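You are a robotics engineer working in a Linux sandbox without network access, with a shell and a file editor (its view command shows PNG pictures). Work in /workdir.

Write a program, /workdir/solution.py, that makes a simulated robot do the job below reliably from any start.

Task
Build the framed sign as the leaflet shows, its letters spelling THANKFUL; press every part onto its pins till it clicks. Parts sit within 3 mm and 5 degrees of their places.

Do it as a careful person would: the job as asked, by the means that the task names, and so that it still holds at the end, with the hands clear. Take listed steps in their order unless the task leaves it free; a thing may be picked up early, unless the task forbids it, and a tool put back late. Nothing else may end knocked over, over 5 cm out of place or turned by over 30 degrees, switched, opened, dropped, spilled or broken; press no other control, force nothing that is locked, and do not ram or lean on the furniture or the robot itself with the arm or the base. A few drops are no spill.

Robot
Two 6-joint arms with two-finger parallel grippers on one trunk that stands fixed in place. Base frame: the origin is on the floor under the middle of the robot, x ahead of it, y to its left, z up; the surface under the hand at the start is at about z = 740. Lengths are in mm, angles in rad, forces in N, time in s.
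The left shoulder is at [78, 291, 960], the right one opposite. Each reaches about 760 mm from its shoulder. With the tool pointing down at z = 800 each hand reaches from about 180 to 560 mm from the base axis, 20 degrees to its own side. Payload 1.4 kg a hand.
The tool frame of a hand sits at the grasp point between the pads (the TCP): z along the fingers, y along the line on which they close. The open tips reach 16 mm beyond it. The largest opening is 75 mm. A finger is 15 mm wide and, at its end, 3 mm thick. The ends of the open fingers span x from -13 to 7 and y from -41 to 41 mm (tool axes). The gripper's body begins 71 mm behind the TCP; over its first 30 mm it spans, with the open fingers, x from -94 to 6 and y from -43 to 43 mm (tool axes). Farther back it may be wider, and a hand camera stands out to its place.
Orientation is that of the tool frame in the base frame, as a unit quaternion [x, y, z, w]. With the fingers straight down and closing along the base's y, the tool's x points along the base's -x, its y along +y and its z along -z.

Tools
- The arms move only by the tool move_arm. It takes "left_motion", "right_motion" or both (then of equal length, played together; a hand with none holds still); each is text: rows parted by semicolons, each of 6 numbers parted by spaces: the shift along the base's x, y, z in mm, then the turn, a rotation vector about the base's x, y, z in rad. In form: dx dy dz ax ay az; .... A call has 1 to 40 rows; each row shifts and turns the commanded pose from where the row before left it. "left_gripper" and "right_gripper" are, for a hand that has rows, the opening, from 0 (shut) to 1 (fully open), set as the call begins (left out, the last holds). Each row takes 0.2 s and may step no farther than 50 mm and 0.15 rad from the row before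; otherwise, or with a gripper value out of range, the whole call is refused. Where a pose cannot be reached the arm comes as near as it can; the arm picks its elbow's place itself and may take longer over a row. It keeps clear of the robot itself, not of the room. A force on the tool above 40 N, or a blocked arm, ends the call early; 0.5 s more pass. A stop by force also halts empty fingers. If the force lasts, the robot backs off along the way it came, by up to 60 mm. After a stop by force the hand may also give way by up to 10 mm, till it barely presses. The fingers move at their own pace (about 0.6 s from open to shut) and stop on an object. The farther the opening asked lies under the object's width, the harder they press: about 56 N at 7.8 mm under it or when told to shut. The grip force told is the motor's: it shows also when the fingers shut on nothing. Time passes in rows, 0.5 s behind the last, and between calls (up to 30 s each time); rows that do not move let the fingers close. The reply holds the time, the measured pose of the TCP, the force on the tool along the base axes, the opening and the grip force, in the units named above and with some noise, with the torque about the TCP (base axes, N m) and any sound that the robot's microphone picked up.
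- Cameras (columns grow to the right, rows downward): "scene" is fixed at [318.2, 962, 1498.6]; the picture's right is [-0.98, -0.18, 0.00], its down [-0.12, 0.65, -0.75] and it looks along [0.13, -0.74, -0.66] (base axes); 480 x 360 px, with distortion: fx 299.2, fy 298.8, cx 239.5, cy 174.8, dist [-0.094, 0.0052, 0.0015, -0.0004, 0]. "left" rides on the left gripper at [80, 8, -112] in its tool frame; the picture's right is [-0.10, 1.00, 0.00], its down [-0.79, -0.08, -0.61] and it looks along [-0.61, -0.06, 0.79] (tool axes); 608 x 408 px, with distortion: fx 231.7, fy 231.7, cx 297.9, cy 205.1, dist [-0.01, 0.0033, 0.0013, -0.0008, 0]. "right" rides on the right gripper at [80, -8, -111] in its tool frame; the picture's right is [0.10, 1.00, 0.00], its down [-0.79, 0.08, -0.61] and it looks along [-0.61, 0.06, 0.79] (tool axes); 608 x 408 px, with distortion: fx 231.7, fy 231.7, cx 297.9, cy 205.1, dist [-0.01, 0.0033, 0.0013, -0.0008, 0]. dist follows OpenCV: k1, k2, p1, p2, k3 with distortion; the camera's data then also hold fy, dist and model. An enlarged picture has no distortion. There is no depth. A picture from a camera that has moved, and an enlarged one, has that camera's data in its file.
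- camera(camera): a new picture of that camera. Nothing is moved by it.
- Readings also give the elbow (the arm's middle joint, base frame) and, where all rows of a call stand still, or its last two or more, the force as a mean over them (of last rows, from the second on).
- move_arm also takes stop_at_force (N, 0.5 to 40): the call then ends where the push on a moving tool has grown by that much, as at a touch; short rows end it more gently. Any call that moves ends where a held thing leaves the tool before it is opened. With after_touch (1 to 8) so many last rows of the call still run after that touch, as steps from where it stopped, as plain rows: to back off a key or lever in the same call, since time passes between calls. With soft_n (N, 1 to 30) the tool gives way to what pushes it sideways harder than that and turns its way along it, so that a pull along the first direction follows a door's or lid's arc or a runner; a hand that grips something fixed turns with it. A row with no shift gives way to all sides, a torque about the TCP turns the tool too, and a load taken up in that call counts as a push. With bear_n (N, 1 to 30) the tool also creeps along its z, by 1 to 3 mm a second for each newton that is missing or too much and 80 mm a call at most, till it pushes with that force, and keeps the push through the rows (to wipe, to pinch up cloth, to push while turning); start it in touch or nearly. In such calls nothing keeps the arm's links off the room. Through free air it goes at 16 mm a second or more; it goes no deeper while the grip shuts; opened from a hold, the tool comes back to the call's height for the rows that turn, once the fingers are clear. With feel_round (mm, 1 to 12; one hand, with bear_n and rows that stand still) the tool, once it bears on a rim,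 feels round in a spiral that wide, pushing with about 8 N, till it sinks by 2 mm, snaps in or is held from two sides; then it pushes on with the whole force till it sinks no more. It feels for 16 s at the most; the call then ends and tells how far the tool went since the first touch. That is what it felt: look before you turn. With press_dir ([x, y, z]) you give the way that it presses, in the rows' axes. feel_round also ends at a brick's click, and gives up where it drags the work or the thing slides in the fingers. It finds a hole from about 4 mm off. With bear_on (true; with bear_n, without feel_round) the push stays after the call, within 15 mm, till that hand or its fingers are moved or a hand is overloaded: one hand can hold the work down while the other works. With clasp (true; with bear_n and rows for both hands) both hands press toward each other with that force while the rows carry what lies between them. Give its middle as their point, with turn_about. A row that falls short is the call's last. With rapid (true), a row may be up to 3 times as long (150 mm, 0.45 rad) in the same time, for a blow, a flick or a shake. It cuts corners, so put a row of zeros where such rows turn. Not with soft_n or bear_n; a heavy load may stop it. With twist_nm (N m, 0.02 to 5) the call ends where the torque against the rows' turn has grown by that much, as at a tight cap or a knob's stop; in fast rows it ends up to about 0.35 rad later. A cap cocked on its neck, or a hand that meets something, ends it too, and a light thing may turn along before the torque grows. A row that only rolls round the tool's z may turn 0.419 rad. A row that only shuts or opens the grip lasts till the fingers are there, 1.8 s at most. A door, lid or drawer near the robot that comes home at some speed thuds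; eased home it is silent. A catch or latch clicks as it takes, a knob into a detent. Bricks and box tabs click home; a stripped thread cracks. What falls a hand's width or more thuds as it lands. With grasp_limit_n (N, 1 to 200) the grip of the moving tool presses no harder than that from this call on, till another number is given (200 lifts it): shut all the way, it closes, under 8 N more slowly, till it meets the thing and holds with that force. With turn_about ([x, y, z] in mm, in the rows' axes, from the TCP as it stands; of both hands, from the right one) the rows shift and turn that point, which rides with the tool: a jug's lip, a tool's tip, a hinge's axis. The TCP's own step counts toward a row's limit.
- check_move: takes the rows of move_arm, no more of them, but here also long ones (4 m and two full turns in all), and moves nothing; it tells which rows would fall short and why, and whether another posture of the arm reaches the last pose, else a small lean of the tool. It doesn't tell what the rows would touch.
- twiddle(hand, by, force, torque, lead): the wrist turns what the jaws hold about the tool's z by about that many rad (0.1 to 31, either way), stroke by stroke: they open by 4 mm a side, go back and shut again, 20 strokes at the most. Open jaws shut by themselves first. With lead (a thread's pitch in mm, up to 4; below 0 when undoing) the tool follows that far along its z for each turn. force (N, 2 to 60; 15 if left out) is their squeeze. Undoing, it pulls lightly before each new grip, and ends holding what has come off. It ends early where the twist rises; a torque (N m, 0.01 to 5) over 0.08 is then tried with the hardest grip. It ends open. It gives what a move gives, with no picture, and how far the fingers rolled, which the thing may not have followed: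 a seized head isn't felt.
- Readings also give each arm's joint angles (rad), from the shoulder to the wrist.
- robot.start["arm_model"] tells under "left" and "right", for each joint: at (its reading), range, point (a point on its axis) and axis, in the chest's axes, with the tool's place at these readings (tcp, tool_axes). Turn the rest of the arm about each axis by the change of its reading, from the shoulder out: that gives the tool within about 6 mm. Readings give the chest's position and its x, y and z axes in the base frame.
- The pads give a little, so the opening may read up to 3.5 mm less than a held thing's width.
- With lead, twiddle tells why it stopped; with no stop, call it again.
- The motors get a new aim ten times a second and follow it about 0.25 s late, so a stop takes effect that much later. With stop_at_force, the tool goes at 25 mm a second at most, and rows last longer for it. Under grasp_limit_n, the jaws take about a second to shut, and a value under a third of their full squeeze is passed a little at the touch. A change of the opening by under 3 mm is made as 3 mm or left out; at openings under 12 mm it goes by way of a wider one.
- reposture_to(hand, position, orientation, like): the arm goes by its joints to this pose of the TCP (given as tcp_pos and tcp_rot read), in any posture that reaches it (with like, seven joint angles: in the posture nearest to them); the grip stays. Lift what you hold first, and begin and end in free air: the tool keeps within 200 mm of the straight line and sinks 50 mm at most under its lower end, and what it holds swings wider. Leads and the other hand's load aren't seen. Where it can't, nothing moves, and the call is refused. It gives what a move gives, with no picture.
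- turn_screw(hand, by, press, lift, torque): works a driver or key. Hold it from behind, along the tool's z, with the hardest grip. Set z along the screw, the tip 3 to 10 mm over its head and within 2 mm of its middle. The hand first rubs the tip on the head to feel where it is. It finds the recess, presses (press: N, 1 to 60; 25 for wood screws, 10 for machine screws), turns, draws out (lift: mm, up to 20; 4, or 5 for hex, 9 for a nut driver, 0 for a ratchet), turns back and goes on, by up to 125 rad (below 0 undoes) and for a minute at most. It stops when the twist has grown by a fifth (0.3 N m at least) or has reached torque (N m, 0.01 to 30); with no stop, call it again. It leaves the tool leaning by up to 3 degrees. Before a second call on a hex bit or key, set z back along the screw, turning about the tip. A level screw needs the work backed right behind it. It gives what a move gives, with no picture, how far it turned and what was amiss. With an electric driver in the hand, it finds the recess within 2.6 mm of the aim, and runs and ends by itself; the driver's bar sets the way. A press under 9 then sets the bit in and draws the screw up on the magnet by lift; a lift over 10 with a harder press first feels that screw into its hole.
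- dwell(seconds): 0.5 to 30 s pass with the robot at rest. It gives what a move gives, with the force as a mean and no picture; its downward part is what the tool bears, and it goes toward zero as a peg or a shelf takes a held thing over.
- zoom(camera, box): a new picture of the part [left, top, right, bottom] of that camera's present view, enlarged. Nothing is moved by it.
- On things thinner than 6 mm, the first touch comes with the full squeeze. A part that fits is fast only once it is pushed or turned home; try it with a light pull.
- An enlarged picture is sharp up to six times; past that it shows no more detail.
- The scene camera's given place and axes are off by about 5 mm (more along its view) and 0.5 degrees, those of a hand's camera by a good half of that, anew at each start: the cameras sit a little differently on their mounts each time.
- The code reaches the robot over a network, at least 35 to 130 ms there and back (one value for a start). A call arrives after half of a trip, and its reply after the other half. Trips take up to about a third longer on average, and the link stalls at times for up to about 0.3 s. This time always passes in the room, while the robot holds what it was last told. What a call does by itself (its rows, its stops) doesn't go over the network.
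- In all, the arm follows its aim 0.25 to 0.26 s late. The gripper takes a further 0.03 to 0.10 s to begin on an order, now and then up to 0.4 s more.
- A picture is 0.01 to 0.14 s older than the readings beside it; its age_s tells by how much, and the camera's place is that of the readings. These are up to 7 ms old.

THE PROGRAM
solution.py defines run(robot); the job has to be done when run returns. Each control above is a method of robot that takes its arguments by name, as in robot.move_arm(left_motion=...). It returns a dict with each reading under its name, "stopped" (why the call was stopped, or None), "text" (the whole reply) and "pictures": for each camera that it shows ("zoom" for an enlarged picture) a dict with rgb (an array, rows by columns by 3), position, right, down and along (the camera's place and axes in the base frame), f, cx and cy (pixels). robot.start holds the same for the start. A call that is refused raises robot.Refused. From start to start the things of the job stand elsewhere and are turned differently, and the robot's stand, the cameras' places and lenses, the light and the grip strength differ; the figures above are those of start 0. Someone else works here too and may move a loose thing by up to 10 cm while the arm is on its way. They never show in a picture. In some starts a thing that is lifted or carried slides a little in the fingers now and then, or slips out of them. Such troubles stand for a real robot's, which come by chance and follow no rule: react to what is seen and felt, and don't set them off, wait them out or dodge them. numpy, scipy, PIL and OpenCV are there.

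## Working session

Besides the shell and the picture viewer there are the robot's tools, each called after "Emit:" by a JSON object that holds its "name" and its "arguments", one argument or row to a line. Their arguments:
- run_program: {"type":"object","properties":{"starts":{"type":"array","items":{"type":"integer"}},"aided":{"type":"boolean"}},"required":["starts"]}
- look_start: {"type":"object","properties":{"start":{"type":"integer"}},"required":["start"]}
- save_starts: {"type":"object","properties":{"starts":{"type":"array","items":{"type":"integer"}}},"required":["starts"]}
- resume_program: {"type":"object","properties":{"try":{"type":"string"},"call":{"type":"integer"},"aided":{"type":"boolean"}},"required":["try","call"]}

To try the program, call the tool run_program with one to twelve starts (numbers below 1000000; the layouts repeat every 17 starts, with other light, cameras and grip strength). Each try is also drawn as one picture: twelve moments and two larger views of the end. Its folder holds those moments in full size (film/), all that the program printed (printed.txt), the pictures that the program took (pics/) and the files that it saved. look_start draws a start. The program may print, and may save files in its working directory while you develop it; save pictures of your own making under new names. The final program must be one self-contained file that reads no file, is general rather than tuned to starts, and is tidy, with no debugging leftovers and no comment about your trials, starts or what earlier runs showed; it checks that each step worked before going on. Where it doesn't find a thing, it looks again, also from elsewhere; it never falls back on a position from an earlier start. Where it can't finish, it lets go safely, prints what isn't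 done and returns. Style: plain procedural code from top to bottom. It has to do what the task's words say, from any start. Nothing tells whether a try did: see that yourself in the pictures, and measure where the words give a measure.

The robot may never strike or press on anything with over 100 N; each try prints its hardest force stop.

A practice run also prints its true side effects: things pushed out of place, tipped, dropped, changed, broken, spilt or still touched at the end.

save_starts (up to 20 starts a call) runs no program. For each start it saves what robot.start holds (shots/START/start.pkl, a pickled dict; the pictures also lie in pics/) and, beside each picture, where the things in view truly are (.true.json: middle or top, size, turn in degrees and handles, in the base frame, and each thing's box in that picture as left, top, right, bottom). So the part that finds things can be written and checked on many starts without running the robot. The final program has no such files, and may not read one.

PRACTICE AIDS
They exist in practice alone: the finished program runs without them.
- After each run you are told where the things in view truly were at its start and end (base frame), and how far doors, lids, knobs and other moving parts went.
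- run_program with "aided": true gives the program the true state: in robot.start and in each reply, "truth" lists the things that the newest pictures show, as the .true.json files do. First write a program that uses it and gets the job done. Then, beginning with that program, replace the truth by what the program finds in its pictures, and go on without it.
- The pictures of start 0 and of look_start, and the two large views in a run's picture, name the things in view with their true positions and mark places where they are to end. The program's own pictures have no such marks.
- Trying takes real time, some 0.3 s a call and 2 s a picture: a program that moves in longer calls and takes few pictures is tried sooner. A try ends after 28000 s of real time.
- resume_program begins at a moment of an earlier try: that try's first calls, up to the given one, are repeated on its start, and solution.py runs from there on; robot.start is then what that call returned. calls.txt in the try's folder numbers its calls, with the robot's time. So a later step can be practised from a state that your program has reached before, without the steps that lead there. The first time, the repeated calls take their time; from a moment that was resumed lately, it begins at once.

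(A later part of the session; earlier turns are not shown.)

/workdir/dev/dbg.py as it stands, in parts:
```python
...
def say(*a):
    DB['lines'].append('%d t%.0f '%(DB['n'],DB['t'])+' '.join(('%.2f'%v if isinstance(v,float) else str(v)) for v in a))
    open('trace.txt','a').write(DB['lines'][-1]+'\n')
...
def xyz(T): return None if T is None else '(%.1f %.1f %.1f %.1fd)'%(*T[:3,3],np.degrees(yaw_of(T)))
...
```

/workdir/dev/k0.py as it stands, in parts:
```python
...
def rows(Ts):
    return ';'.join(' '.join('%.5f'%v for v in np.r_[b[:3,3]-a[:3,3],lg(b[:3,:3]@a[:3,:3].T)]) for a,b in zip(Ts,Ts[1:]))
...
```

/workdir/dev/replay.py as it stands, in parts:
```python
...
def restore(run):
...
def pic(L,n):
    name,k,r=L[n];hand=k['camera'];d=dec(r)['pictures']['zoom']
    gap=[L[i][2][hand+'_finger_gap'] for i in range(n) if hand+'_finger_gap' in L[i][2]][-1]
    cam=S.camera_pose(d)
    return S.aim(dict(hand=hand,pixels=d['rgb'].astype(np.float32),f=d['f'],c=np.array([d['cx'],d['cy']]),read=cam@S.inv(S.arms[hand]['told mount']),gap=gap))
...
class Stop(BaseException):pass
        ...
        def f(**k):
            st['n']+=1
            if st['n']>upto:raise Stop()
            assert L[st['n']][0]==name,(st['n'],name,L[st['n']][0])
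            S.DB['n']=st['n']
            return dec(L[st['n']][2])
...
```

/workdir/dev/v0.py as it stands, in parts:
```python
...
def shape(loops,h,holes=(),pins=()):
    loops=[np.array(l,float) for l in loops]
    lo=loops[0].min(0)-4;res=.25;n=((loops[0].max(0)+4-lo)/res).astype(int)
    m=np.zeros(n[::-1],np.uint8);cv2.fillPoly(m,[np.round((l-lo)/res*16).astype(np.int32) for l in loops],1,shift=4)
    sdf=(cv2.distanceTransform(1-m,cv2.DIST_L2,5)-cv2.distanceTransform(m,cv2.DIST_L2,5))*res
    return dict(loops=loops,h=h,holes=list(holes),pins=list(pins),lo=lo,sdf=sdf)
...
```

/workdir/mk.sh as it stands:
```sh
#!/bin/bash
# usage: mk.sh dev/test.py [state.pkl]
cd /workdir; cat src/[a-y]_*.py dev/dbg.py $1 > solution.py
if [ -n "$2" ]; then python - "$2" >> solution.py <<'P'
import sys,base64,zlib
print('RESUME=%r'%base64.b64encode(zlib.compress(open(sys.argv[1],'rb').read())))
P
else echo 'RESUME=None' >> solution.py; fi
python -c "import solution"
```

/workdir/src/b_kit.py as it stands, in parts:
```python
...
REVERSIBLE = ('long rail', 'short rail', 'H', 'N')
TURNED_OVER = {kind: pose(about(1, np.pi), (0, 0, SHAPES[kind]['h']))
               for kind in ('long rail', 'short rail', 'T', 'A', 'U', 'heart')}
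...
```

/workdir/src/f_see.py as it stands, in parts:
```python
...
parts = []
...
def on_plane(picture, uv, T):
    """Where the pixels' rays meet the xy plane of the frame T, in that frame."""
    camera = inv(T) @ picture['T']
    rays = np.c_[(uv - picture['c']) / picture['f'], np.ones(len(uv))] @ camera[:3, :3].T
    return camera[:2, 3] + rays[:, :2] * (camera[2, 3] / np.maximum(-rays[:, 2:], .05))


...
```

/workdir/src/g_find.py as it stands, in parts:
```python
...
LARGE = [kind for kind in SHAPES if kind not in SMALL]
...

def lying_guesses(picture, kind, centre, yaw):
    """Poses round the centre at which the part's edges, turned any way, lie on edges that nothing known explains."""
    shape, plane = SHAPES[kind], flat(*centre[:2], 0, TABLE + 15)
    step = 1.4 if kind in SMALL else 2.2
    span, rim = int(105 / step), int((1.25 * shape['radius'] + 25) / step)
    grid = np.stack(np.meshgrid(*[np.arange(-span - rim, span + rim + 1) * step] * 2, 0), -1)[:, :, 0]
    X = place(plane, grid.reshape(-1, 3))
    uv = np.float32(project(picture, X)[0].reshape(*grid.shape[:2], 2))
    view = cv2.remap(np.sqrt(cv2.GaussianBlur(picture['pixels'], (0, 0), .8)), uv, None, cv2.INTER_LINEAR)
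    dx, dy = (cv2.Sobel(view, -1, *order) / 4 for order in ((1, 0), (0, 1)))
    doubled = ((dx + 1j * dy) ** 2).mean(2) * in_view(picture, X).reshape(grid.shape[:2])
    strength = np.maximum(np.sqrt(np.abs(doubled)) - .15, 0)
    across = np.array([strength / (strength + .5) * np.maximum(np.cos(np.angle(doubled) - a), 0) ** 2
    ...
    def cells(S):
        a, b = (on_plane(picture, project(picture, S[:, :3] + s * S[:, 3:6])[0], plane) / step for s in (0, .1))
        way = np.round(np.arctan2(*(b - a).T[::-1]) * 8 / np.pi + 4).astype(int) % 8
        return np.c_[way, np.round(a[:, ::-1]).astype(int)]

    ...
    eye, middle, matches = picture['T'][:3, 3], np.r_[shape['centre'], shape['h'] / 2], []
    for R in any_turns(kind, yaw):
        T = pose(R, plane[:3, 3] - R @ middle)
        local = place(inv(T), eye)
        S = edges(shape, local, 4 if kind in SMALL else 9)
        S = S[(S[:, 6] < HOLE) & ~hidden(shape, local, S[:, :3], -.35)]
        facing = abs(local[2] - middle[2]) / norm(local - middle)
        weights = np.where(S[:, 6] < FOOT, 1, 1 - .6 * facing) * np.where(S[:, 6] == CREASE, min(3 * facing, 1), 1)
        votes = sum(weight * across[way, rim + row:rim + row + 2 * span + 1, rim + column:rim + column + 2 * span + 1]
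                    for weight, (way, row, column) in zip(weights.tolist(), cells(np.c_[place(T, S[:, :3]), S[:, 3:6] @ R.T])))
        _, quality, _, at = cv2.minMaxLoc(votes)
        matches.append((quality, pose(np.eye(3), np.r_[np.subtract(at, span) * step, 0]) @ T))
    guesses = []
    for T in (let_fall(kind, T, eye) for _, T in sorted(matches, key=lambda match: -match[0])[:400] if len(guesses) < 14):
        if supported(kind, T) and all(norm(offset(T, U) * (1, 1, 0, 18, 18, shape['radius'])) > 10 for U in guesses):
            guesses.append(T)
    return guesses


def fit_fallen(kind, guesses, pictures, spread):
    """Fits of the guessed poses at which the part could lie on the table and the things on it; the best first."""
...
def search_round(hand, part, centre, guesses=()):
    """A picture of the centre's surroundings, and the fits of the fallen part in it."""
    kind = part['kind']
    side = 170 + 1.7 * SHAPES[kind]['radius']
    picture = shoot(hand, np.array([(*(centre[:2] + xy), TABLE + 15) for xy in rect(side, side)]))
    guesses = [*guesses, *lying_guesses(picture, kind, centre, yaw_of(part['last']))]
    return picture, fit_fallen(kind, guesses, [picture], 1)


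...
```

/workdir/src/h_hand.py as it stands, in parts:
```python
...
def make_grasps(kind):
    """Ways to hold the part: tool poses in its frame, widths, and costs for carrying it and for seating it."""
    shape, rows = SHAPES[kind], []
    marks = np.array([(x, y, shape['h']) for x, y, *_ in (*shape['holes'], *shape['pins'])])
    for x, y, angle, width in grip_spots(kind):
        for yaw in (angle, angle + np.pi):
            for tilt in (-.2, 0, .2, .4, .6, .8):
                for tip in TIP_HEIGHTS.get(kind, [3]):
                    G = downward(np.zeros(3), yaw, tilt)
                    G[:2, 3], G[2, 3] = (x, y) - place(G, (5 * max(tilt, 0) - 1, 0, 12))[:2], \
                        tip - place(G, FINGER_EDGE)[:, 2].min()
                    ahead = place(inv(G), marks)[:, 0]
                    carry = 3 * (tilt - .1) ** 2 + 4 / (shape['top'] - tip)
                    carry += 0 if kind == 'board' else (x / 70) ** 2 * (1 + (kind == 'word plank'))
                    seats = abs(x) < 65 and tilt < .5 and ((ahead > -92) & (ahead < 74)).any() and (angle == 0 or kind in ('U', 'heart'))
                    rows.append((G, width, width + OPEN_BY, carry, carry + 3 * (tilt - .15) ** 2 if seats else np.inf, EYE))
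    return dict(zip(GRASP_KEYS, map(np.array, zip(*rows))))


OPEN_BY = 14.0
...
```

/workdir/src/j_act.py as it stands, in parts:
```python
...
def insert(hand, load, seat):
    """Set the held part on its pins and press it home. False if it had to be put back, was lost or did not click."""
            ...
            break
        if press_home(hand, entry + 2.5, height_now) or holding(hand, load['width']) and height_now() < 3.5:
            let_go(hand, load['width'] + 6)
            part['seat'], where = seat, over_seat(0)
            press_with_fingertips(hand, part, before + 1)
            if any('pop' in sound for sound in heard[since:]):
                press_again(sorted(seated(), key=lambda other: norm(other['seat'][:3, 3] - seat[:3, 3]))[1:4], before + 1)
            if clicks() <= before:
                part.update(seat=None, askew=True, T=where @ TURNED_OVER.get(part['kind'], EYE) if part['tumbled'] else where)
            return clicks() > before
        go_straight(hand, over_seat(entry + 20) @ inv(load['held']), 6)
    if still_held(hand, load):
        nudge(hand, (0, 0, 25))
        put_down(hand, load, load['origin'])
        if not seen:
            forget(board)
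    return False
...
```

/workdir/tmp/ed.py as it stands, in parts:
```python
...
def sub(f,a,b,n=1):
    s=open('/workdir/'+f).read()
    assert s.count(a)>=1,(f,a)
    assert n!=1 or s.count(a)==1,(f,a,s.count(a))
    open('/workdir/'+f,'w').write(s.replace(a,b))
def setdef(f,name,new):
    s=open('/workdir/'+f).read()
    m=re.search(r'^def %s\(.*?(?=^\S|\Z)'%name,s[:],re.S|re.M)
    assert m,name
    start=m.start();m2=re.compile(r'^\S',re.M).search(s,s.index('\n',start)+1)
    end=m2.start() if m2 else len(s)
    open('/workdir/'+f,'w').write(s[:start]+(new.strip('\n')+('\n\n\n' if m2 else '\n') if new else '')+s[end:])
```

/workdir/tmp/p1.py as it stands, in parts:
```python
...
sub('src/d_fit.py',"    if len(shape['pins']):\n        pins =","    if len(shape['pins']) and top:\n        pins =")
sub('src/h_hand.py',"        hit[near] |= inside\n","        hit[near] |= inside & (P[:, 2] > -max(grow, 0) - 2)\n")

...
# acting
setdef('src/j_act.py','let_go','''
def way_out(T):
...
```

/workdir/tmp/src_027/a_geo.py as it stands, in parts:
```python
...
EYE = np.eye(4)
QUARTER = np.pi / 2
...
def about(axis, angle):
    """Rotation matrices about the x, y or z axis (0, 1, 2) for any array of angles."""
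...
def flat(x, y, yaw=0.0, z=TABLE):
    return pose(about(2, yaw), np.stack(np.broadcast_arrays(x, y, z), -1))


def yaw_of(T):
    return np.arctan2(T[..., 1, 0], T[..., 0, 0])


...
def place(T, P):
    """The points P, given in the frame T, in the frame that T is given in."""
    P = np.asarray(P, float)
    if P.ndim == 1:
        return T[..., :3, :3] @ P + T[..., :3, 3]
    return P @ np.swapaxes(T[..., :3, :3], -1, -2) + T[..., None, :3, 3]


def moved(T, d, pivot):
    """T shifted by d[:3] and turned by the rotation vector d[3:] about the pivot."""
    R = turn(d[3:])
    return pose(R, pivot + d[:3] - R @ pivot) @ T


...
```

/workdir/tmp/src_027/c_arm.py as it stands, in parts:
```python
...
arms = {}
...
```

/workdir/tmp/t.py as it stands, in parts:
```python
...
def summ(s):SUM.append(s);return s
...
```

```bash
cd /workdir; grep -E "measure_board False|measure board False|take_stock [a-z]+ \[.*'board'" runs/02[0-8]_*/trace.txt | sed -E 's/ +/ /g'| cut -c6-190 | awk -F: '{c[$1]++; if(c[$1]<3)print}'; sed -n '/^def any_turns/,/^def lying/p' src/g_find.py | head -3
```

```text
020_start13/trace.txt:112 t91 take_stock right ['board', 'long rail'] [[517, 28, 6164, 0], [807, -24, 17272, 1], [625, -664, 88067, 1]]
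020_start13/trace.txt:114 t96 take_stock right ['board', 'long rail'] [[375, -721, 123174, 1]]
020_start14/trace.txt:250 t234 take_stock left ['board', 'word plank', 'long rail'] [[680, 143, 1197, 1], [572, 96, 7214, 0], [459, 209, 8363, 0], [286, 715, 13316, 1]]
020_start4/trace.txt:110 t84 take_stock right ['board', 'word plank', 'long rail', 'A', 'right sprig'] [[377, -561, 4052, 0], [771, -196, 7393, 1], [744, -315, 8585, 1], [571, -363, 173
020_start4/trace.txt:120 t90 take_stock right ['board', 'word plank', 'long rail'] [[754, -315, 6713, 0], [572, -353, 6719, 0], [305, -796, 47910, 1], [732, -87, 67609, 1], [510, -102, 
020_start5/trace.txt:156 t137 take_stock left ['board', 'H'] [[579, -116, 21798, 0], [812, 23, 46442, 1]]
020_start5/trace.txt:165 t147 take_stock right ['board', 'H'] [[817, -77, 25808, 1], [554, 18, 79204, 0]]
020_start8/trace.txt:95 t74 take_stock right ['board', 'long rail', 'short rail', 'H', 'A', 'L', 'left sprig', 'right sprig', 'heart'] [[557, -514, 576, 0], [433, -508, 1297, 0], [540, 
020_start9/trace.txt:144 t133 measure board False (351.2 -39.8 733.5 -123.8d) s0.04 m0.00 n644 mk 84 [0.33 -7.43 -6.48 | -0.20 -0.53 -3.60] [1.15 0.65 1.32 0.57 0.6 0.39]
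020_start9/trace.txt:151 t135 take_stock right ['board', 'long rail'] [[407, 335, 2509, 0], [821, -153, 46123, 1], [399, -89, 94102, 0]]
021_start7/trace.txt:70 t51 take_stock left ['board', 'word plank', 'short rail', 'T', 'H', 'A', 'K', 'F', 'right sprig', 'heart'] [[503, 29, 6599, 0], [305, 689, 38939, 1], [729, 92, 4
023_start7/trace.txt:70 t56 take_stock left ['board', 'word plank', 'short rail', 'T', 'H', 'A', 'K', 'F', 'right sprig', 'heart'] [[507, 28, 6187, 0], [305, 689, 38986, 1], [729, 92, 4
023_start8/trace.txt:709 t915 take_stock right ['board', 'right sprig'] [[710, -351, 642, 0], [437, -510, 1272, 0], [435, -172, 2733, 0], [742, -234, 5000, 1], [614, -764, 87883, 1]]
023_start8/trace.txt:715 t920 take_stock right ['board'] [[400, -156, 19489, 0], [542, -753, 94286, 1]]
028_start43/trace.txt:160 t187 measure_board False (333.0 -27.7 738.9 -90.3d) s0.83 m0.12 n116 mk 28 [1.08 6.55 -1.13 | 0.16 -0.08 -0.32] [6.28 2.82 6.73 1.07 1.44 1. ] rel [2.49 0.07 5
def any_turns(kind, yaw):
    """The ways in which a part that fell, turned by yaw, may lie."""
    if kind in LARGE:
```

```bash
cd /workdir; cat > tmp/e.py <<'E'
from ed import *
setdef('src/g_find.py','any_turns','''
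def any_turns(kind):
    """The ways in which the outline of a part that fell may lie."""
    if kind in LARGE:
        rolls = (0, .3, -.3, .7, -.7, QUARTER) if kind in REVERSIBLE else (0, .2, -.2, .5, -.5)
        yaw, pitch, roll = (g.ravel() for g in np.meshgrid(np.arange(0, np.pi, .035), (0, .08, -.08, .17, -.17), rolls))
        return about(2, yaw) @ about(1, pitch) @ about(0, roll)
    leans = [(0, 0)] + [(lean, 2 * np.pi * (i + .5) / count) for lean, count in ((.3, 6), (.62, 10), (1, 12), (1.45, 12))
                        for i in range(count)]
    return np.array([about(2, way) @ about(1, lean) @ about(2, a) @ about(0, flip) for lean, way in leans
                     for flip in (0, np.pi) for a in np.arange(0, 2 * np.pi, .16 if lean < .7 else .26)])
''')
sub('src/g_find.py','def lying_guesses(picture, kind, centre, yaw):','def lying_guesses(picture, kind, centre):')
sub('src/g_find.py','any_turns(kind, yaw):','any_turns(kind):')
sub('src/g_find.py',"lying_guesses(picture, kind, centre, yaw_of(part['last']))","lying_guesses(picture, kind, centre)")
sub('src/g_find.py','''        votes = sum(weight * across[way, rim + row:rim + row + 2 * span + 1, rim + column:rim + column + 2 * span + 1]
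                    for weight, (way, row, column) in zip(weights.tolist(), cells(np.c_[place(T, S[:, :3]), S[:, 3:6] @ R.T])))
''','''        samples = np.clip(cells(np.c_[place(T, S[:, :3]), S[:, 3:6] @ R.T]) + (0, rim, rim), 0, 2 * rim)
        votes = sum(weight * across[way, row:row + 2 * span + 1, column:column + 2 * span + 1]
                    for weight, (way, row, column) in zip(weights.tolist(), samples))
''')
sub('src/g_find.py',"int((1.25 * shape['radius'] + 25) / step)","int((1.3 * shape['radius'] + 35) / step)")
sub('src/g_find.py','''            guesses.append(T)
    return guesses
''','''            guesses.append(T)
    return guesses + [T @ flat(0, 0, np.pi, 0) for T in guesses if kind.endswith('plank')]
''')
sub('src/h_hand.py','''                    rows.append((G, width, width + OPEN_BY, carry, carry + 3 * (tilt - .15) ** 2 if seats else np.inf, EYE))
''','''                    seating = carry + 3 * (tilt - .15) ** 2 + 1.2 * (not ((ahead > -80) & (ahead < 74)).any())
                    rows.append((G, width, width + OPEN_BY, carry, seating if seats else np.inf, EYE))
''')
sub('src/j_act.py',"part.update(seat=None, askew=True, T=where @ TURNED_OVER.get(part['kind'], EYE) if part['tumbled'] else where)",
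"""part.update(seat=None, askew=True, failures=0,
                            T=where @ TURNED_OVER.get(part['kind'], EYE) if part['tumbled'] else where)""")
E
(cd tmp; python e.py); ./mk.sh dev/full.py; cat > tmp/a.py <<'E'
import sys,glob,time;sys.path.insert(0,'dev')
from replay import *
np.set_printoptions(precision=2,suppress=True,linewidth=200)
for run,ns in (('028_start35',(305,315,331,335)),('028_start42',(956,957))):
    L=restore(run)
    part=[p for p in S.parts if p['fell'] and p['T'] is None][0]
    for n in range(ns[0]-4,ns[-1]+1):
        if L[n][0]=='zoom' and L[n-1][0]=='move_arm' and n in range(ns[0]-4,345) or n==957:
            p=pic(L,n);t=time.time()
            c=np.r_[S.on_plane(p,np.array([[304.,204]]),S.flat(0,0))[0],740] if n==957 else np.array([448,94,750.])
            g=S.lying_guesses(p,part['kind'],c);t1=time.time();f=S.fit_fallen(part['kind'],g,[p],1)
            print(n,part['kind'],'%.1f %.1f'%(t1-t,time.time()-t1),[(S.xyz(x['T']),'%.2f %.2f'%(x['score'],x['marks'])) for x in f[:2]])
E
python tmp/a.py
```

```text
304 top plank 12.6 1.6 [('(447.3 95.6 753.8 -90.5d)', '0.99 0.96'), ('(445.4 95.7 758.7 -91.2d)', '0.86 0.80')]
306 top plank 14.6 1.7 [('(449.3 98.6 751.3 -89.9d)', '0.80 0.64'), ('(449.5 99.0 755.1 -90.4d)', '0.82 0.55')]
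310 top plank 11.7 1.7 [('(446.9 93.8 754.5 -90.7d)', '0.99 0.98'), ('(445.9 93.5 749.7 -91.5d)', '0.74 0.51')]
314 top plank 14.7 1.8 [('(448.0 94.4 751.7 -90.7d)', '0.99 1.00'), ('(448.0 92.9 751.6 89.4d)', '0.70 0.00')]
316 top plank 11.7 1.8 [('(448.5 93.9 753.8 -90.3d)', '1.00 1.00'), ('(448.2 93.8 754.6 -90.5d)', '0.99 0.98')]
320 top plank 13.4 1.6 [('(447.1 93.1 751.9 -90.9d)', '0.99 1.00'), ('(449.1 90.4 745.6 -91.5d)', '0.98 1.00')]
322 top plank 10.5 1.5 [('(451.3 113.1 746.9 -89.6d)', '0.75 0.50'), ('(449.8 197.9 753.9 -90.0d)', '0.71 0.11')]
332 top plank 12.0 1.4 [('(478.3 119.7 755.3 -33.8d)', '0.95 1.00'), ('(481.8 117.4 755.1 -33.7d)', '0.89 0.63')]
334 top plank 11.4 1.4 [('(478.7 119.9 754.2 -34.0d)', '0.91 1.00'), ('(478.1 119.9 755.4 -33.7d)', '0.90 1.00')]
957 U 4.4 0.2 []
```

```bash
cd /workdir; cat > dev/boardtest.py <<'E'
BT={}
_ins=insert
def insert(hand,load,seat):
    global BOARD_HOME
    if not BT:
        rng=np.random.default_rng(int(abs(arms[hand]['read'][0,3])*1e3))
        BT.update(n=0,slide=rng.integers(2,16),corrupt=rng.integers(1,17),rng=rng)
    BT['n']+=1;rng=BT['rng']
    if BT['n']==BT['corrupt']:
        a=rng.uniform(0,6.28);d=rng.uniform(15,95)
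        d=np.r_[abs(d*np.cos(a))*.6,d*np.sin(a),0,0,0,rng.uniform(-.1,.1)]
        parts[0]['T']=moved(parts[0]['T'],d,parts[0]['T'][:3,3]);say('== CORRUPT',summ('CORRUPT'),d)
    r=_ins(hand,load,seat)
    if BT['n']==BT['slide']:
        a=rng.uniform(-1.6,1.6);BOARD_HOME=(333+70*np.cos(a),-35+70*np.sin(a));say('== AWAY',summ('AWAY'),BOARD_HOME)
    return r
_bah=board_at_home
def board_at_home():
    global BOARD_HOME
    if _bah() and BOARD_HOME!=(333.,-35.):
        BOARD_HOME=(333.,-35.);say('== BACK',summ('BACK'))
    return _bah()
E
(cat dev/full.py dev/boardtest.py; echo "LIMITS[:]=[1700,3600];DROPS.update(rate=.06,most=3)") > tmp/t.py; ./mk.sh tmp/t.py
```

```text
(no output)
```

Emit:
{"name": "run_program", "arguments": {
  "starts": [51,52,54,55,56,57,58,61,64,66]
}}

```text
start 51: the program ran to its end; ended at 1417 s after 1055 calls; force stops 0; side effects: none; picture: runs/029_start51/film.png
truly, at the start (base frame, mm): sign board middle [358.0, 26.0, 751.0], turned -1.0 degrees; two-pin plank middle [548.0, 325.0, 749.0], turned -97.0 degrees; four-pin plank middle [648.0, 372.0, 749.0], turned -93.0 degrees; word plank middle [640.0, -32.0, 753.0], turned -108.0 degrees; long frame rail middle [437.0, 464.0, 753.0], turned -86.0 degrees; long frame rail middle [309.0, 489.0, 753.0], turned 104.0 degrees; short frame rail middle [549.0, -345.0, 753.0], turned 0.0 degrees; short frame rail middle [717.0, -265.0, 753.0], turned -80.0 degrees; h-shaped letter middle [380.0, -345.0, 745.0], turned 124.0 degrees; a-shaped letter middle [439.0, -165.0, 745.0], turned -146.0 degrees; n-shaped letter middle [211.0, -279.0, 745.0], turned 139.0 degrees; k-shaped letter middle [281.0, -133.0, 745.0], turned -164.0 degrees; f-shaped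 letter middle [323.0, -211.0, 745.0], turned 89.0 degrees; u-shaped letter middle [668.0, -470.0, 745.0], turned -36.0 degrees; l-shaped letter middle [805.0, -347.0, 745.0], turned -86.0 degrees; olive sprig middle [766.0, 340.0, 745.0], turned 106.0 degrees
truly, at the end (base frame, mm): sign board middle [333.0, -37.0, 751.0], turned -90.0 degrees; two-pin plank middle [388.0, -37.0, 759.0], turned -90.0 degrees; four-pin plank middle [278.0, -38.0, 759.0], turned -90.0 degrees; word plank middle [333.0, -37.0, 763.0], turned -90.0 degrees; long frame rail middle [239.0, -38.0, 764.0], turned 90.0 degrees; long frame rail middle [427.0, -37.0, 764.0], turned 90.0 degrees; short frame rail middle [334.0, -206.0, 764.0], turned -90.0 degrees; short frame rail middle [332.0, 132.0, 764.0], turned -90.0 degrees; t-shaped letter middle [332.0, 96.0, 774.0], turned -90.0 degrees; h-shaped letter middle [333.0, 58.0, 774.0], turned 91.0 degrees; a-shaped letter middle [333.0, 20.0, 774.0], turned -90.0 degrees; n-shaped letter middle [333.0, -18.0, 774.0], turned -89.0 degrees; k-shaped letter middle [333.0, -56.0, 774.0], turned -90.0 degrees; f-shaped letter middle [333.0, -94.0, 774.0], turned -90.0 degrees; u-shaped letter middle [334.0, -132.0, 774.0], turned -89.0 degrees; l-shaped letter middle [334.0, -170.0, 774.0], turned -90.0 degrees
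The sign is built, and all its parts have clicked home.
real 1705 s cpu 156 mem 244
c:A c:K DROP:F c:F! slide TOP PLANK r:bottom BOTTOM PLANK r:word tips:word WORD PLANK LONG RAIL CORRUPT DROP:longR c:longR! LONG RAIL! LONG RAIL SHORT RAIL c:shortR SHORT RAIL A AWAY c:K slide BACK slide N c:H H c:T T r:U r:U U K F r:L c:L L RIGHT SPRIG r:leftS r:leftS r:leftS LEFT SPRIG HEART

start 52: the program ran to its end; ended at 1361 s after 1011 calls; force stops 0; side effects: none; picture: runs/029_start52/film.png
truly, at the start (base frame, mm): sign board middle [511.0, 42.0, 751.0], turned -89.0 degrees; two-pin plank middle [546.0, 417.0, 749.0], turned -88.0 degrees; four-pin plank middle [749.0, 490.0, 749.0], turned 77.0 degrees; word plank middle [686.0, 112.0, 753.0], turned -96.0 degrees; long frame rail middle [410.0, 497.0, 753.0], turned -90.0 degrees; long frame rail middle [224.0, 307.0, 753.0], turned 110.0 degrees; short frame rail middle [558.0, -275.0, 753.0], turned 0.0 degrees; short frame rail middle [711.0, -332.0, 753.0], turned 95.0 degrees; t-shaped letter middle [659.0, -400.0, 745.0], turned -89.0 degrees; h-shaped letter middle [680.0, -175.0, 745.0], turned 174.0 degrees; a-shaped letter middle [371.0, -411.0, 745.0], turned 49.0 degrees; n-shaped letter middle [266.0, -142.0, 745.0], turned 64.0 degrees; k-shaped letter middle [418.0, -231.0, 745.0], turned -67.0 degrees; f-shaped letter middle [705.0, -506.0, 745.0], turned 156.0 degrees; u-shaped letter middle [290.0, 102.0, 745.0], turned -73.0 degrees; l-shaped letter middle [321.0, -240.0, 745.0], turned 74.0 degrees
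truly, at the end (base frame, mm): sign board middle [331.0, -35.0, 751.0], turned -89.0 degrees; two-pin plank middle [387.0, -34.0, 759.0], turned -89.0 degrees; four-pin plank middle [276.0, -35.0, 759.0], turned -89.0 degrees; word plank middle [331.0, -35.0, 763.0], turned -89.0 degrees; long frame rail middle [237.0, -36.0, 764.0], turned 91.0 degrees; long frame rail middle [425.0, -34.0, 764.0], turned -89.0 degrees; short frame rail middle [333.0, -204.0, 764.0], turned 91.0 degrees; short frame rail middle [330.0, 134.0, 764.0], turned 91.0 degrees; t-shaped letter middle [330.0, 98.0, 774.0], turned -90.0 degrees; h-shaped letter middle [330.0, 60.0, 774.0], turned -89.0 degrees; a-shaped letter middle [331.0, 22.0, 774.0], turned -89.0 degrees; n-shaped letter middle [331.0, -16.0, 774.0], turned -89.0 degrees; k-shaped letter middle [332.0, -53.0, 774.0], turned -89.0 degrees; f-shaped letter middle [332.0, -92.0, 774.0], turned -89.0 degrees; u-shaped letter middle [332.0, -130.0, 774.0], turned -90.0 degrees; l-shaped letter middle [333.0, -168.0, 774.0], turned -89.0 degrees
The sign is built, and all its parts have clicked home.
real 1588 s cpu 179 mem 247
nopick:longR c:longR c:shortR c:N c:U DROP:K c:K! askew83 askew90 c:K slide TOP PLANK r:bottom BOTTOM PLANK r:word WORD PLANK LONG RAIL LONG RAIL AWAY slide BACK slide SHORT RAIL c:shortR SHORT RAIL N A r:T T r:H H U K L r:F r:F r:F F CORRUPT c:rightS RIGHT SPRIG! RIGHT SPRIG LEFT SPRIG nopick:heart r:heart HEART

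start 54: the program ran to its end; ended at 1420 s after 1076 calls; force stops 0; side effects: none; picture: runs/029_start54/film.png
truly, at the start (base frame, mm): sign board middle [442.0, 19.0, 751.0], turned -88.0 degrees; two-pin plank middle [605.0, 375.0, 749.0], turned -90.0 degrees; four-pin plank middle [739.0, 396.0, 749.0], turned 87.0 degrees; word plank middle [735.0, -70.0, 753.0], turned -91.0 degrees; long frame rail middle [273.0, 279.0, 753.0], turned 91.0 degrees; long frame rail middle [534.0, 399.0, 753.0], turned -86.0 degrees; short frame rail middle [608.0, -325.0, 753.0], turned 0.0 degrees; short frame rail middle [667.0, -350.0, 753.0], turned 0.0 degrees; t-shaped letter middle [661.0, -202.0, 745.0], turned -130.0 degrees; h-shaped letter middle [591.0, -492.0, 745.0], turned 135.0 degrees; a-shaped letter middle [524.0, -237.0, 745.0], turned 24.0 degrees; n-shaped letter middle [597.0, 21.0, 745.0], turned 126.0 degrees; k-shaped letter middle [338.0, -253.0, 745.0], turned 28.0 degrees; f-shaped letter middle [544.0, -379.0, 745.0], turned 135.0 degrees; u-shaped letter middle [434.0, -376.0, 745.0], turned -17.0 degrees; l-shaped letter middle [407.0, -285.0, 745.0], turned 119.0 degrees
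truly, at the end (base frame, mm): sign board middle [335.0, -36.0, 751.0], turned -90.0 degrees; two-pin plank middle [390.0, -36.0, 759.0], turned -90.0 degrees; four-pin plank middle [279.0, -35.0, 759.0], turned -90.0 degrees; word plank middle [335.0, -36.0, 763.0], turned -90.0 degrees; long frame rail middle [429.0, -36.0, 764.0], turned 90.0 degrees; long frame rail middle [241.0, -35.0, 764.0], turned -90.0 degrees; short frame rail middle [334.0, -205.0, 764.0], turned -90.0 degrees; short frame rail middle [335.0, 133.0, 764.0], turned 90.0 degrees; t-shaped letter middle [335.0, 97.0, 774.0], turned -90.0 degrees; h-shaped letter middle [335.0, 59.0, 774.0], turned -90.0 degrees; a-shaped letter middle [335.0, 21.0, 774.0], turned -90.0 degrees; n-shaped letter middle [335.0, -17.0, 774.0], turned 90.0 degrees; k-shaped letter middle [334.0, -54.0, 774.0], turned -91.0 degrees; f-shaped letter middle [334.0, -93.0, 774.0], turned -90.0 degrees; u-shaped letter middle [334.0, -131.0, 774.0], turned -90.0 degrees; l-shaped letter middle [334.0, -169.0, 774.0], turned -90.0 degrees
The sign is built, and all its parts have clicked home.
real 1619 s cpu 126 mem 241
c:longR slide c:longR r:top TOP PLANK r:bottom BOTTOM PLANK c:F r:shortR c:shortR c:N c:T r:word c:word WORD PLANK LONG RAIL LONG RAIL SHORT RAIL AWAY DROP:K c:K! c:K c:L slide BACK slide r:shortR SHORT RAIL tips:N N T H c:A A U F L K CORRUPT c:leftS LEFT SPRIG! LEFT SPRIG RIGHT SPRIG r:heart c:heart HEART

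start 55: the program ran to its end; ended at 1260 s after 927 calls; force stops 0; side effects: none; picture: runs/029_start55/film.png
truly, at the start (base frame, mm): sign board middle [514.0, -48.0, 751.0], turned -88.0 degrees; two-pin plank middle [283.0, 355.0, 749.0], turned -93.0 degrees; four-pin plank middle [559.0, 323.0, 749.0], turned -91.0 degrees; word plank middle [670.0, -50.0, 753.0], turned -90.0 degrees; long frame rail middle [397.0, 437.0, 753.0], turned -95.0 degrees; long frame rail middle [470.0, 400.0, 753.0], turned -86.0 degrees; short frame rail middle [560.0, -389.0, 753.0], turned 1.0 degrees; short frame rail middle [742.0, -315.0, 753.0], turned -60.0 degrees; t-shaped letter middle [493.0, -431.0, 745.0], turned -126.0 degrees; h-shaped letter middle [339.0, -644.0, 745.0], turned 67.0 degrees; a-shaped letter middle [319.0, -396.0, 745.0], turned 160.0 degrees; n-shaped letter middle [340.0, -68.0, 745.0], turned -105.0 degrees; k-shaped letter middle [330.0, -218.0, 745.0], turned 80.0 degrees; f-shaped letter middle [402.0, -437.0, 745.0], turned -65.0 degrees; u-shaped letter middle [462.0, -315.0, 745.0], turned 61.0 degrees; l-shaped letter middle [310.0, -303.0, 745.0], turned 161.0 degrees
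truly, at the end (base frame, mm): sign board middle [334.0, -41.0, 751.0], turned -89.0 degrees; two-pin plank middle [390.0, -40.0, 759.0], turned -89.0 degrees; four-pin plank middle [279.0, -42.0, 759.0], turned -89.0 degrees; word plank middle [334.0, -41.0, 763.0], turned -89.0 degrees; long frame rail middle [240.0, -43.0, 764.0], turned 91.0 degrees; long frame rail middle [428.0, -40.0, 764.0], turned 91.0 degrees; short frame rail middle [337.0, -210.0, 764.0], turned -89.0 degrees; short frame rail middle [332.0, 128.0, 764.0], turned -89.0 degrees; t-shaped letter middle [333.0, 92.0, 774.0], turned -89.0 degrees; h-shaped letter middle [333.0, 54.0, 774.0], turned -89.0 degrees; a-shaped letter middle [334.0, 16.0, 774.0], turned -89.0 degrees; n-shaped letter middle [334.0, -22.0, 774.0], turned 91.0 degrees; k-shaped letter middle [335.0, -60.0, 774.0], turned -89.0 degrees; f-shaped letter middle [335.0, -98.0, 774.0], turned -89.0 degrees; u-shaped letter middle [336.0, -136.0, 774.0], turned -89.0 degrees; l-shaped letter middle [336.0, -174.0, 774.0], turned -90.0 degrees
The sign is built, and all its parts have clicked home.
real 1485 s cpu 142 mem 229
c:N c:K c:leftS slide BOTTOM PLANK TOP PLANK r:word WORD PLANK LONG RAIL LONG RAIL AWAY nopick:N c:N c:L slide BACK slide SHORT RAIL c:shortR SHORT RAIL N A H DROP:T T! askew1 c:T CORRUPT T c:U U K DROP:L L! r:L L c:F F LEFT SPRIG DROP:rightS RIGHT SPRIG! RIGHT SPRIG r:heart HEART

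start 56: the program ran to its end; ended at 1357 s after 1000 calls; force stops 0; side effects: none; picture: runs/029_start56/film.png
truly, at the start (base frame, mm): sign board middle [500.0, 0.0, 751.0], turned -90.0 degrees; two-pin plank middle [536.0, 424.0, 749.0], turned -92.0 degrees; four-pin plank middle [640.0, 442.0, 749.0], turned -87.0 degrees; word plank middle [691.0, -59.0, 753.0], turned -96.0 degrees; long frame rail middle [460.0, 364.0, 753.0], turned 91.0 degrees; long frame rail middle [310.0, 404.0, 753.0], turned -90.0 degrees; short frame rail middle [683.0, -263.0, 753.0], turned -99.0 degrees; short frame rail middle [392.0, -620.0, 753.0], turned 117.0 degrees; t-shaped letter middle [718.0, -399.0, 745.0], turned -28.0 degrees; h-shaped letter middle [536.0, -465.0, 745.0], turned -119.0 degrees; a-shaped letter middle [390.0, -387.0, 745.0], turned 79.0 degrees; n-shaped letter middle [459.0, -371.0, 745.0], turned -166.0 degrees; k-shaped letter middle [407.0, -263.0, 745.0], turned -12.0 degrees; f-shaped letter middle [322.0, -117.0, 745.0], turned 106.0 degrees; u-shaped letter middle [312.0, -395.0, 745.0], turned 147.0 degrees; l-shaped letter middle [590.0, -346.0, 745.0], turned -145.0 degrees
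truly, at the end (base frame, mm): sign board middle [338.0, -34.0, 751.0], turned -91.0 degrees; two-pin plank middle [394.0, -35.0, 759.0], turned -91.0 degrees; four-pin plank middle [283.0, -34.0, 759.0], turned -91.0 degrees; word plank middle [338.0, -34.0, 763.0], turned -91.0 degrees; long frame rail middle [244.0, -33.0, 764.0], turned -91.0 degrees; long frame rail middle [432.0, -35.0, 764.0], turned 89.0 degrees; short frame rail middle [340.0, 135.0, 764.0], turned -90.0 degrees; short frame rail middle [336.0, -203.0, 764.0], turned 89.0 degrees; t-shaped letter middle [340.0, 99.0, 774.0], turned -91.0 degrees; h-shaped letter middle [340.0, 61.0, 774.0], turned 89.0 degrees; a-shaped letter middle [339.0, 23.0, 774.0], turned -90.0 degrees; n-shaped letter middle [339.0, -15.0, 774.0], turned -91.0 degrees; k-shaped letter middle [338.0, -53.0, 774.0], turned -91.0 degrees; f-shaped letter middle [338.0, -91.0, 774.0], turned -90.0 degrees; u-shaped letter middle [337.0, -129.0, 774.0], turned -91.0 degrees; l-shaped letter middle [337.0, -167.0, 774.0], turned -91.0 degrees
The sign is built, and all its parts have clicked home.
real 1596 s cpu 183 mem 252
c:F c:leftS slide TOP PLANK r:bottom! r:bottom CORRUPT c:bottom BOTTOM PLANK! DROP:bottom BOTTOM PLANK! askew9 r:bottom! askew7 c:bottom BOTTOM PLANK r:word WORD PLANK LONG RAIL LONG RAIL SHORT RAIL c:shortR tips:shortR SHORT RAIL N A AWAY c:leftS slide BACK slide H c:T T U F L c:K K LEFT SPRIG RIGHT SPRIG r:heart HEART

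start 57: the program ran to its end; ended at 1302 s after 946 calls; force stops 0; side effects: none; picture: runs/029_start57/film.png
truly, at the start (base frame, mm): sign board middle [500.0, -100.0, 751.0], turned -90.0 degrees; two-pin plank middle [591.0, 264.0, 749.0], turned -90.0 degrees; four-pin plank middle [728.0, 323.0, 749.0], turned -67.0 degrees; word plank middle [695.0, -63.0, 753.0], turned -86.0 degrees; long frame rail middle [320.0, 404.0, 753.0], turned 108.0 degrees; long frame rail middle [451.0, 360.0, 753.0], turned 87.0 degrees; short frame rail middle [562.0, -429.0, 753.0], turned 7.0 degrees; short frame rail middle [736.0, -547.0, 753.0], turned -167.0 degrees; t-shaped letter middle [478.0, -381.0, 745.0], turned -153.0 degrees; h-shaped letter middle [508.0, -577.0, 745.0], turned 77.0 degrees; a-shaped letter middle [571.0, -687.0, 745.0], turned 4.0 degrees; n-shaped letter middle [309.0, -191.0, 745.0], turned -152.0 degrees; k-shaped letter middle [463.0, -462.0, 745.0], turned -151.0 degrees; f-shaped letter middle [718.0, -356.0, 745.0], turned 6.0 degrees; u-shaped letter middle [334.0, -338.0, 745.0], turned 102.0 degrees; l-shaped letter middle [677.0, -286.0, 745.0], turned -43.0 degrees
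truly, at the end (base frame, mm): sign board middle [338.0, -39.0, 751.0], turned -90.0 degrees; two-pin plank middle [393.0, -39.0, 759.0], turned -90.0 degrees; four-pin plank middle [282.0, -40.0, 759.0], turned -90.0 degrees; word plank middle [338.0, -39.0, 763.0], turned -90.0 degrees; long frame rail middle [432.0, -39.0, 764.0], turned -90.0 degrees; long frame rail middle [244.0, -40.0, 764.0], turned -90.0 degrees; short frame rail middle [338.0, -208.0, 764.0], turned -90.0 degrees; short frame rail middle [337.0, 130.0, 764.0], turned -90.0 degrees; t-shaped letter middle [337.0, 94.0, 774.0], turned -89.0 degrees; h-shaped letter middle [337.0, 56.0, 774.0], turned -90.0 degrees; a-shaped letter middle [337.0, 18.0, 774.0], turned -90.0 degrees; n-shaped letter middle [338.0, -20.0, 774.0], turned -90.0 degrees; k-shaped letter middle [338.0, -58.0, 774.0], turned -89.0 degrees; f-shaped letter middle [338.0, -96.0, 774.0], turned -90.0 degrees; u-shaped letter middle [338.0, -134.0, 774.0], turned -90.0 degrees; l-shaped letter middle [338.0, -172.0, 774.0], turned -90.0 degrees
The sign is built, and all its parts have clicked home.
real 1566 s cpu 133 mem 239
c:N c:leftS slide r:top TOP PLANK r:bottom BOTTOM PLANK r:word WORD PLANK LONG RAIL LONG RAIL SHORT RAIL r:shortR r:shortR SHORT RAIL AWAY DROP:N c:N! askew180 c:N slide BACK slide N T H c:A A c:U U K c:L L c:F CORRUPT c:F F! F RIGHT SPRIG LEFT SPRIG HEART

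start 58: the program ran to its end; ended at 1364 s after 1004 calls; force stops 0; side effects: none; picture: runs/029_start58/film.png
truly, at the start (base frame, mm): sign board middle [388.0, -47.0, 751.0], turned -10.0 degrees; two-pin plank middle [565.0, 358.0, 749.0], turned -92.0 degrees; four-pin plank middle [666.0, 322.0, 749.0], turned -90.0 degrees; word plank middle [654.0, -16.0, 753.0], turned -100.0 degrees; long frame rail middle [325.0, 382.0, 753.0], turned 122.0 degrees; long frame rail middle [488.0, 390.0, 753.0], turned -91.0 degrees; short frame rail middle [321.0, -331.0, 753.0], turned 6.0 degrees; short frame rail middle [746.0, -319.0, 753.0], turned 172.0 degrees; t-shaped letter middle [426.0, -489.0, 745.0], turned -110.0 degrees; h-shaped letter middle [522.0, -481.0, 745.0], turned -119.0 degrees; a-shaped letter middle [246.0, -413.0, 745.0], turned 73.0 degrees; n-shaped letter middle [533.0, -319.0, 745.0], turned -173.0 degrees; k-shaped letter middle [431.0, -679.0, 745.0], turned -7.0 degrees; f-shaped letter middle [651.0, -348.0, 745.0], turned 80.0 degrees; u-shaped letter middle [399.0, -364.0, 745.0], turned -50.0 degrees; l-shaped letter middle [575.0, -246.0, 745.0], turned -40.0 degrees
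truly, at the end (base frame, mm): sign board middle [335.0, -37.0, 751.0], turned -90.0 degrees; two-pin plank middle [390.0, -37.0, 759.0], turned -90.0 degrees; four-pin plank middle [280.0, -37.0, 759.0], turned -90.0 degrees; word plank middle [335.0, -37.0, 763.0], turned -90.0 degrees; long frame rail middle [429.0, -37.0, 764.0], turned 90.0 degrees; long frame rail middle [241.0, -37.0, 764.0], turned 90.0 degrees; short frame rail middle [334.0, -206.0, 764.0], turned 90.0 degrees; short frame rail middle [335.0, 132.0, 764.0], turned 90.0 degrees; t-shaped letter middle [335.0, 96.0, 774.0], turned -90.0 degrees; h-shaped letter middle [335.0, 58.0, 774.0], turned -90.0 degrees; a-shaped letter middle [335.0, 20.0, 774.0], turned -90.0 degrees; n-shaped letter middle [335.0, -18.0, 774.0], turned 90.0 degrees; k-shaped letter middle [335.0, -56.0, 774.0], turned -90.0 degrees; f-shaped letter middle [335.0, -94.0, 774.0], turned -90.0 degrees; u-shaped letter middle [335.0, -132.0, 774.0], turned -90.0 degrees; l-shaped letter middle [335.0, -170.0, 774.0], turned -90.0 degrees
The sign is built, and all its parts have clicked home.
real 1525 s cpu 125 mem 242
c:shortR c:leftS slide TOP PLANK r:bottom BOTTOM PLANK r:word WORD PLANK LONG RAIL tips:longR LONG RAIL SHORT RAIL c:L nopick:F DROP:F c:F! askew180 c:F r:shortR c:N r:shortR SHORT RAIL N AWAY slide BACK slide A H T U CORRUPT c:L L! L F c:K K LEFT SPRIG RIGHT SPRIG c:heart HEART

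start 61: the program ran to its end; ended at 1486 s after 1039 calls; force stops 0; side effects: none; picture: runs/029_start61/film.png
truly, at the start (base frame, mm): sign board middle [500.0, -100.0, 751.0], turned -90.0 degrees; two-pin plank middle [580.0, 280.0, 749.0], turned -92.0 degrees; four-pin plank middle [772.0, 299.0, 749.0], turned -110.0 degrees; word plank middle [679.0, -88.0, 753.0], turned -83.0 degrees; long frame rail middle [364.0, 372.0, 753.0], turned 98.0 degrees; long frame rail middle [461.0, 353.0, 753.0], turned 98.0 degrees; short frame rail middle [267.0, -161.0, 753.0], turned -140.0 degrees; short frame rail middle [522.0, -429.0, 753.0], turned -2.0 degrees; t-shaped letter middle [454.0, -374.0, 745.0], turned -48.0 degrees; h-shaped letter middle [490.0, -595.0, 745.0], turned -3.0 degrees; a-shaped letter middle [363.0, -660.0, 745.0], turned -67.0 degrees; n-shaped letter middle [587.0, -556.0, 745.0], turned -40.0 degrees; k-shaped letter middle [355.0, -351.0, 745.0], turned -26.0 degrees; f-shaped letter middle [238.0, -537.0, 745.0], turned -11.0 degrees; u-shaped letter middle [731.0, -371.0, 745.0], turned -121.0 degrees; l-shaped letter middle [724.0, -440.0, 745.0], turned -73.0 degrees
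truly, at the end (base frame, mm): sign board middle [336.0, -30.0, 751.0], turned -90.0 degrees; two-pin plank middle [392.0, -30.0, 759.0], turned -90.0 degrees; four-pin plank middle [281.0, -30.0, 759.0], turned -90.0 degrees; word plank middle [336.0, -30.0, 763.0], turned -90.0 degrees; long frame rail middle [430.0, -30.0, 764.0], turned -90.0 degrees; long frame rail middle [242.0, -30.0, 764.0], turned -90.0 degrees; short frame rail middle [337.0, -199.0, 764.0], turned 90.0 degrees; short frame rail middle [336.0, 139.0, 764.0], turned 90.0 degrees; t-shaped letter middle [336.0, 103.0, 774.0], turned -90.0 degrees; h-shaped letter middle [336.0, 65.0, 774.0], turned 90.0 degrees; a-shaped letter middle [336.0, 27.0, 774.0], turned -90.0 degrees; n-shaped letter middle [336.0, -11.0, 774.0], turned 90.0 degrees; k-shaped letter middle [336.0, -48.0, 774.0], turned -90.0 degrees; f-shaped letter middle [336.0, -87.0, 774.0], turned -90.0 degrees; u-shaped letter middle [336.0, -125.0, 774.0], turned -89.0 degrees; l-shaped letter middle [336.0, -163.0, 774.0], turned -90.0 degrees
The sign is built, and all its parts have clicked home.
real 1608 s cpu 150 mem 253
c:shortR DROP:leftS c:leftS! slide r:top TOP PLANK c:longR r:bottom r:bottom BOTTOM PLANK r:word WORD PLANK LONG RAIL LONG RAIL SHORT RAIL SHORT RAIL H N c:T T c:A CORRUPT c:A A! A AWAY c:leftS slide BACK slide r:U r:U U c:F F DROP:K c:K! K r:L c:L L RIGHT SPRIG LEFT SPRIG c:heart DROP:heart HEART! HEART

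start 64: the program ran to its end; ended at 1303 s after 980 calls; force stops 0; side effects: none; picture: runs/029_start64/film.png
truly, at the start (base frame, mm): sign board middle [370.0, 132.0, 751.0], turned 168.0 degrees; two-pin plank middle [585.0, 520.0, 749.0], turned -91.0 degrees; four-pin plank middle [677.0, 517.0, 749.0], turned 97.0 degrees; word plank middle [635.0, 137.0, 753.0], turned -93.0 degrees; long frame rail middle [412.0, 524.0, 753.0], turned -93.0 degrees; long frame rail middle [318.0, 504.0, 753.0], turned -77.0 degrees; short frame rail middle [545.0, -215.0, 753.0], turned -5.0 degrees; short frame rail middle [596.0, -199.0, 753.0], turned 0.0 degrees; t-shaped letter middle [383.0, -121.0, 745.0], turned -161.0 degrees; h-shaped letter middle [671.0, -209.0, 745.0], turned 0.0 degrees; a-shaped letter middle [474.0, -351.0, 745.0], turned -107.0 degrees; n-shaped letter middle [292.0, -142.0, 745.0], turned 61.0 degrees; k-shaped letter middle [660.0, -483.0, 745.0], turned 110.0 degrees; f-shaped letter middle [720.0, -303.0, 745.0], turned 99.0 degrees; u-shaped letter middle [423.0, -215.0, 745.0], turned -109.0 degrees; l-shaped letter middle [360.0, -298.0, 745.0], turned -10.0 degrees
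truly, at the end (base frame, mm): sign board middle [338.0, -36.0, 751.0], turned 89.0 degrees; two-pin plank middle [283.0, -35.0, 759.0], turned 89.0 degrees; four-pin plank middle [394.0, -36.0, 759.0], turned 89.0 degrees; word plank middle [338.0, -36.0, 763.0], turned 89.0 degrees; long frame rail middle [432.0, -37.0, 764.0], turned 89.0 degrees; long frame rail middle [244.0, -34.0, 764.0], turned 89.0 degrees; short frame rail middle [336.0, -205.0, 764.0], turned 89.0 degrees; short frame rail middle [341.0, 133.0, 764.0], turned -91.0 degrees; t-shaped letter middle [337.0, -169.0, 774.0], turned 89.0 degrees; h-shaped letter middle [337.0, -131.0, 774.0], turned 89.0 degrees; a-shaped letter middle [338.0, -93.0, 774.0], turned 89.0 degrees; n-shaped letter middle [338.0, -55.0, 774.0], turned 89.0 degrees; k-shaped letter middle [339.0, -17.0, 774.0], turned 89.0 degrees; f-shaped letter middle [339.0, 21.0, 774.0], turned 89.0 degrees; u-shaped letter middle [340.0, 59.0, 774.0], turned 89.0 degrees; l-shaped letter middle [340.0, 97.0, 774.0], turned 89.0 degrees
The sign is built, and all its parts have clicked home.
real 1588 s cpu 154 mem 242
c:T DROP:N c:N! c:N c:U slide r:top DROP:top TOP PLANK! TOP PLANK c:leftS r:bottom BOTTOM PLANK r:word WORD PLANK LONG RAIL! CORRUPT c:longR LONG RAIL! LONG RAIL LONG RAIL SHORT RAIL r:shortR SHORT RAIL N AWAY slide BACK slide T DROP:A A! A r:H H U L c:K K c:F F RIGHT SPRIG LEFT SPRIG r:heart HEART

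start 66: the program ran to its end; ended at 1708 s after 1122 calls; force stops 0; side effects: none; picture: runs/029_start66/film.png
truly, at the start (base frame, mm): sign board middle [501.0, 7.0, 751.0], turned -92.0 degrees; two-pin plank middle [538.0, 385.0, 749.0], turned -94.0 degrees; four-pin plank middle [679.0, 461.0, 749.0], turned 79.0 degrees; word plank middle [668.0, -11.0, 753.0], turned -91.0 degrees; long frame rail middle [261.0, 363.0, 753.0], turned -100.0 degrees; long frame rail middle [473.0, 396.0, 753.0], turned -89.0 degrees; short frame rail middle [528.0, -346.0, 753.0], turned 2.0 degrees; short frame rail middle [585.0, -332.0, 753.0], turned 7.0 degrees; t-shaped letter middle [300.0, -397.0, 745.0], turned -91.0 degrees; h-shaped letter middle [662.0, -223.0, 745.0], turned 10.0 degrees; a-shaped letter middle [515.0, -500.0, 745.0], turned 51.0 degrees; n-shaped letter middle [647.0, -401.0, 745.0], turned 84.0 degrees; k-shaped letter middle [769.0, -325.0, 745.0], turned -89.0 degrees; f-shaped letter middle [368.0, -431.0, 745.0], turned 176.0 degrees; u-shaped letter middle [329.0, -41.0, 745.0], turned -55.0 degrees; l-shaped letter middle [342.0, -208.0, 745.0], turned -52.0 degrees
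truly, at the end (base frame, mm): sign board middle [336.0, -33.0, 751.0], turned -90.0 degrees; two-pin plank middle [392.0, -33.0, 759.0], turned -90.0 degrees; four-pin plank middle [281.0, -33.0, 759.0], turned -90.0 degrees; word plank middle [336.0, -33.0, 763.0], turned -90.0 degrees; long frame rail middle [430.0, -34.0, 764.0], turned 90.0 degrees; long frame rail middle [242.0, -33.0, 764.0], turned 90.0 degrees; short frame rail middle [336.0, -202.0, 764.0], turned -90.0 degrees; short frame rail middle [337.0, 136.0, 764.0], turned 90.0 degrees; t-shaped letter middle [337.0, 100.0, 774.0], turned -90.0 degrees; h-shaped letter middle [337.0, 62.0, 774.0], turned 90.0 degrees; a-shaped letter middle [337.0, 24.0, 774.0], turned -90.0 degrees; n-shaped letter middle [336.0, -14.0, 774.0], turned 90.0 degrees; k-shaped letter middle [336.0, -52.0, 774.0], turned -90.0 degrees; f-shaped letter middle [336.0, -90.0, 774.0], turned -90.0 degrees; u-shaped letter middle [336.0, -128.0, 774.0], turned -90.0 degrees; l-shaped letter middle [336.0, -166.0, 774.0], turned -90.0 degrees
The sign is built, and all its parts have clicked home.
real 1935 s cpu 277 mem 238
c:U c:L slide TOP PLANK r:bottom BOTTOM PLANK r:word tips:word WORD PLANK LONG RAIL DROP:longR LONG RAIL! askew122 r:longR! askew125 r:longR! askew179 c:longR askew91 c:longR tips:longR LONG RAIL! r:longR! askew179 c:longR askew90 c:longR LONG RAIL SHORT RAIL AWAY c:leftS slide BACK slide SHORT RAIL A CORRUPT T c:N N r:H H U F L r:K c:K DROP:K K! K LEFT SPRIG RIGHT SPRIG r:heart HEART
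```

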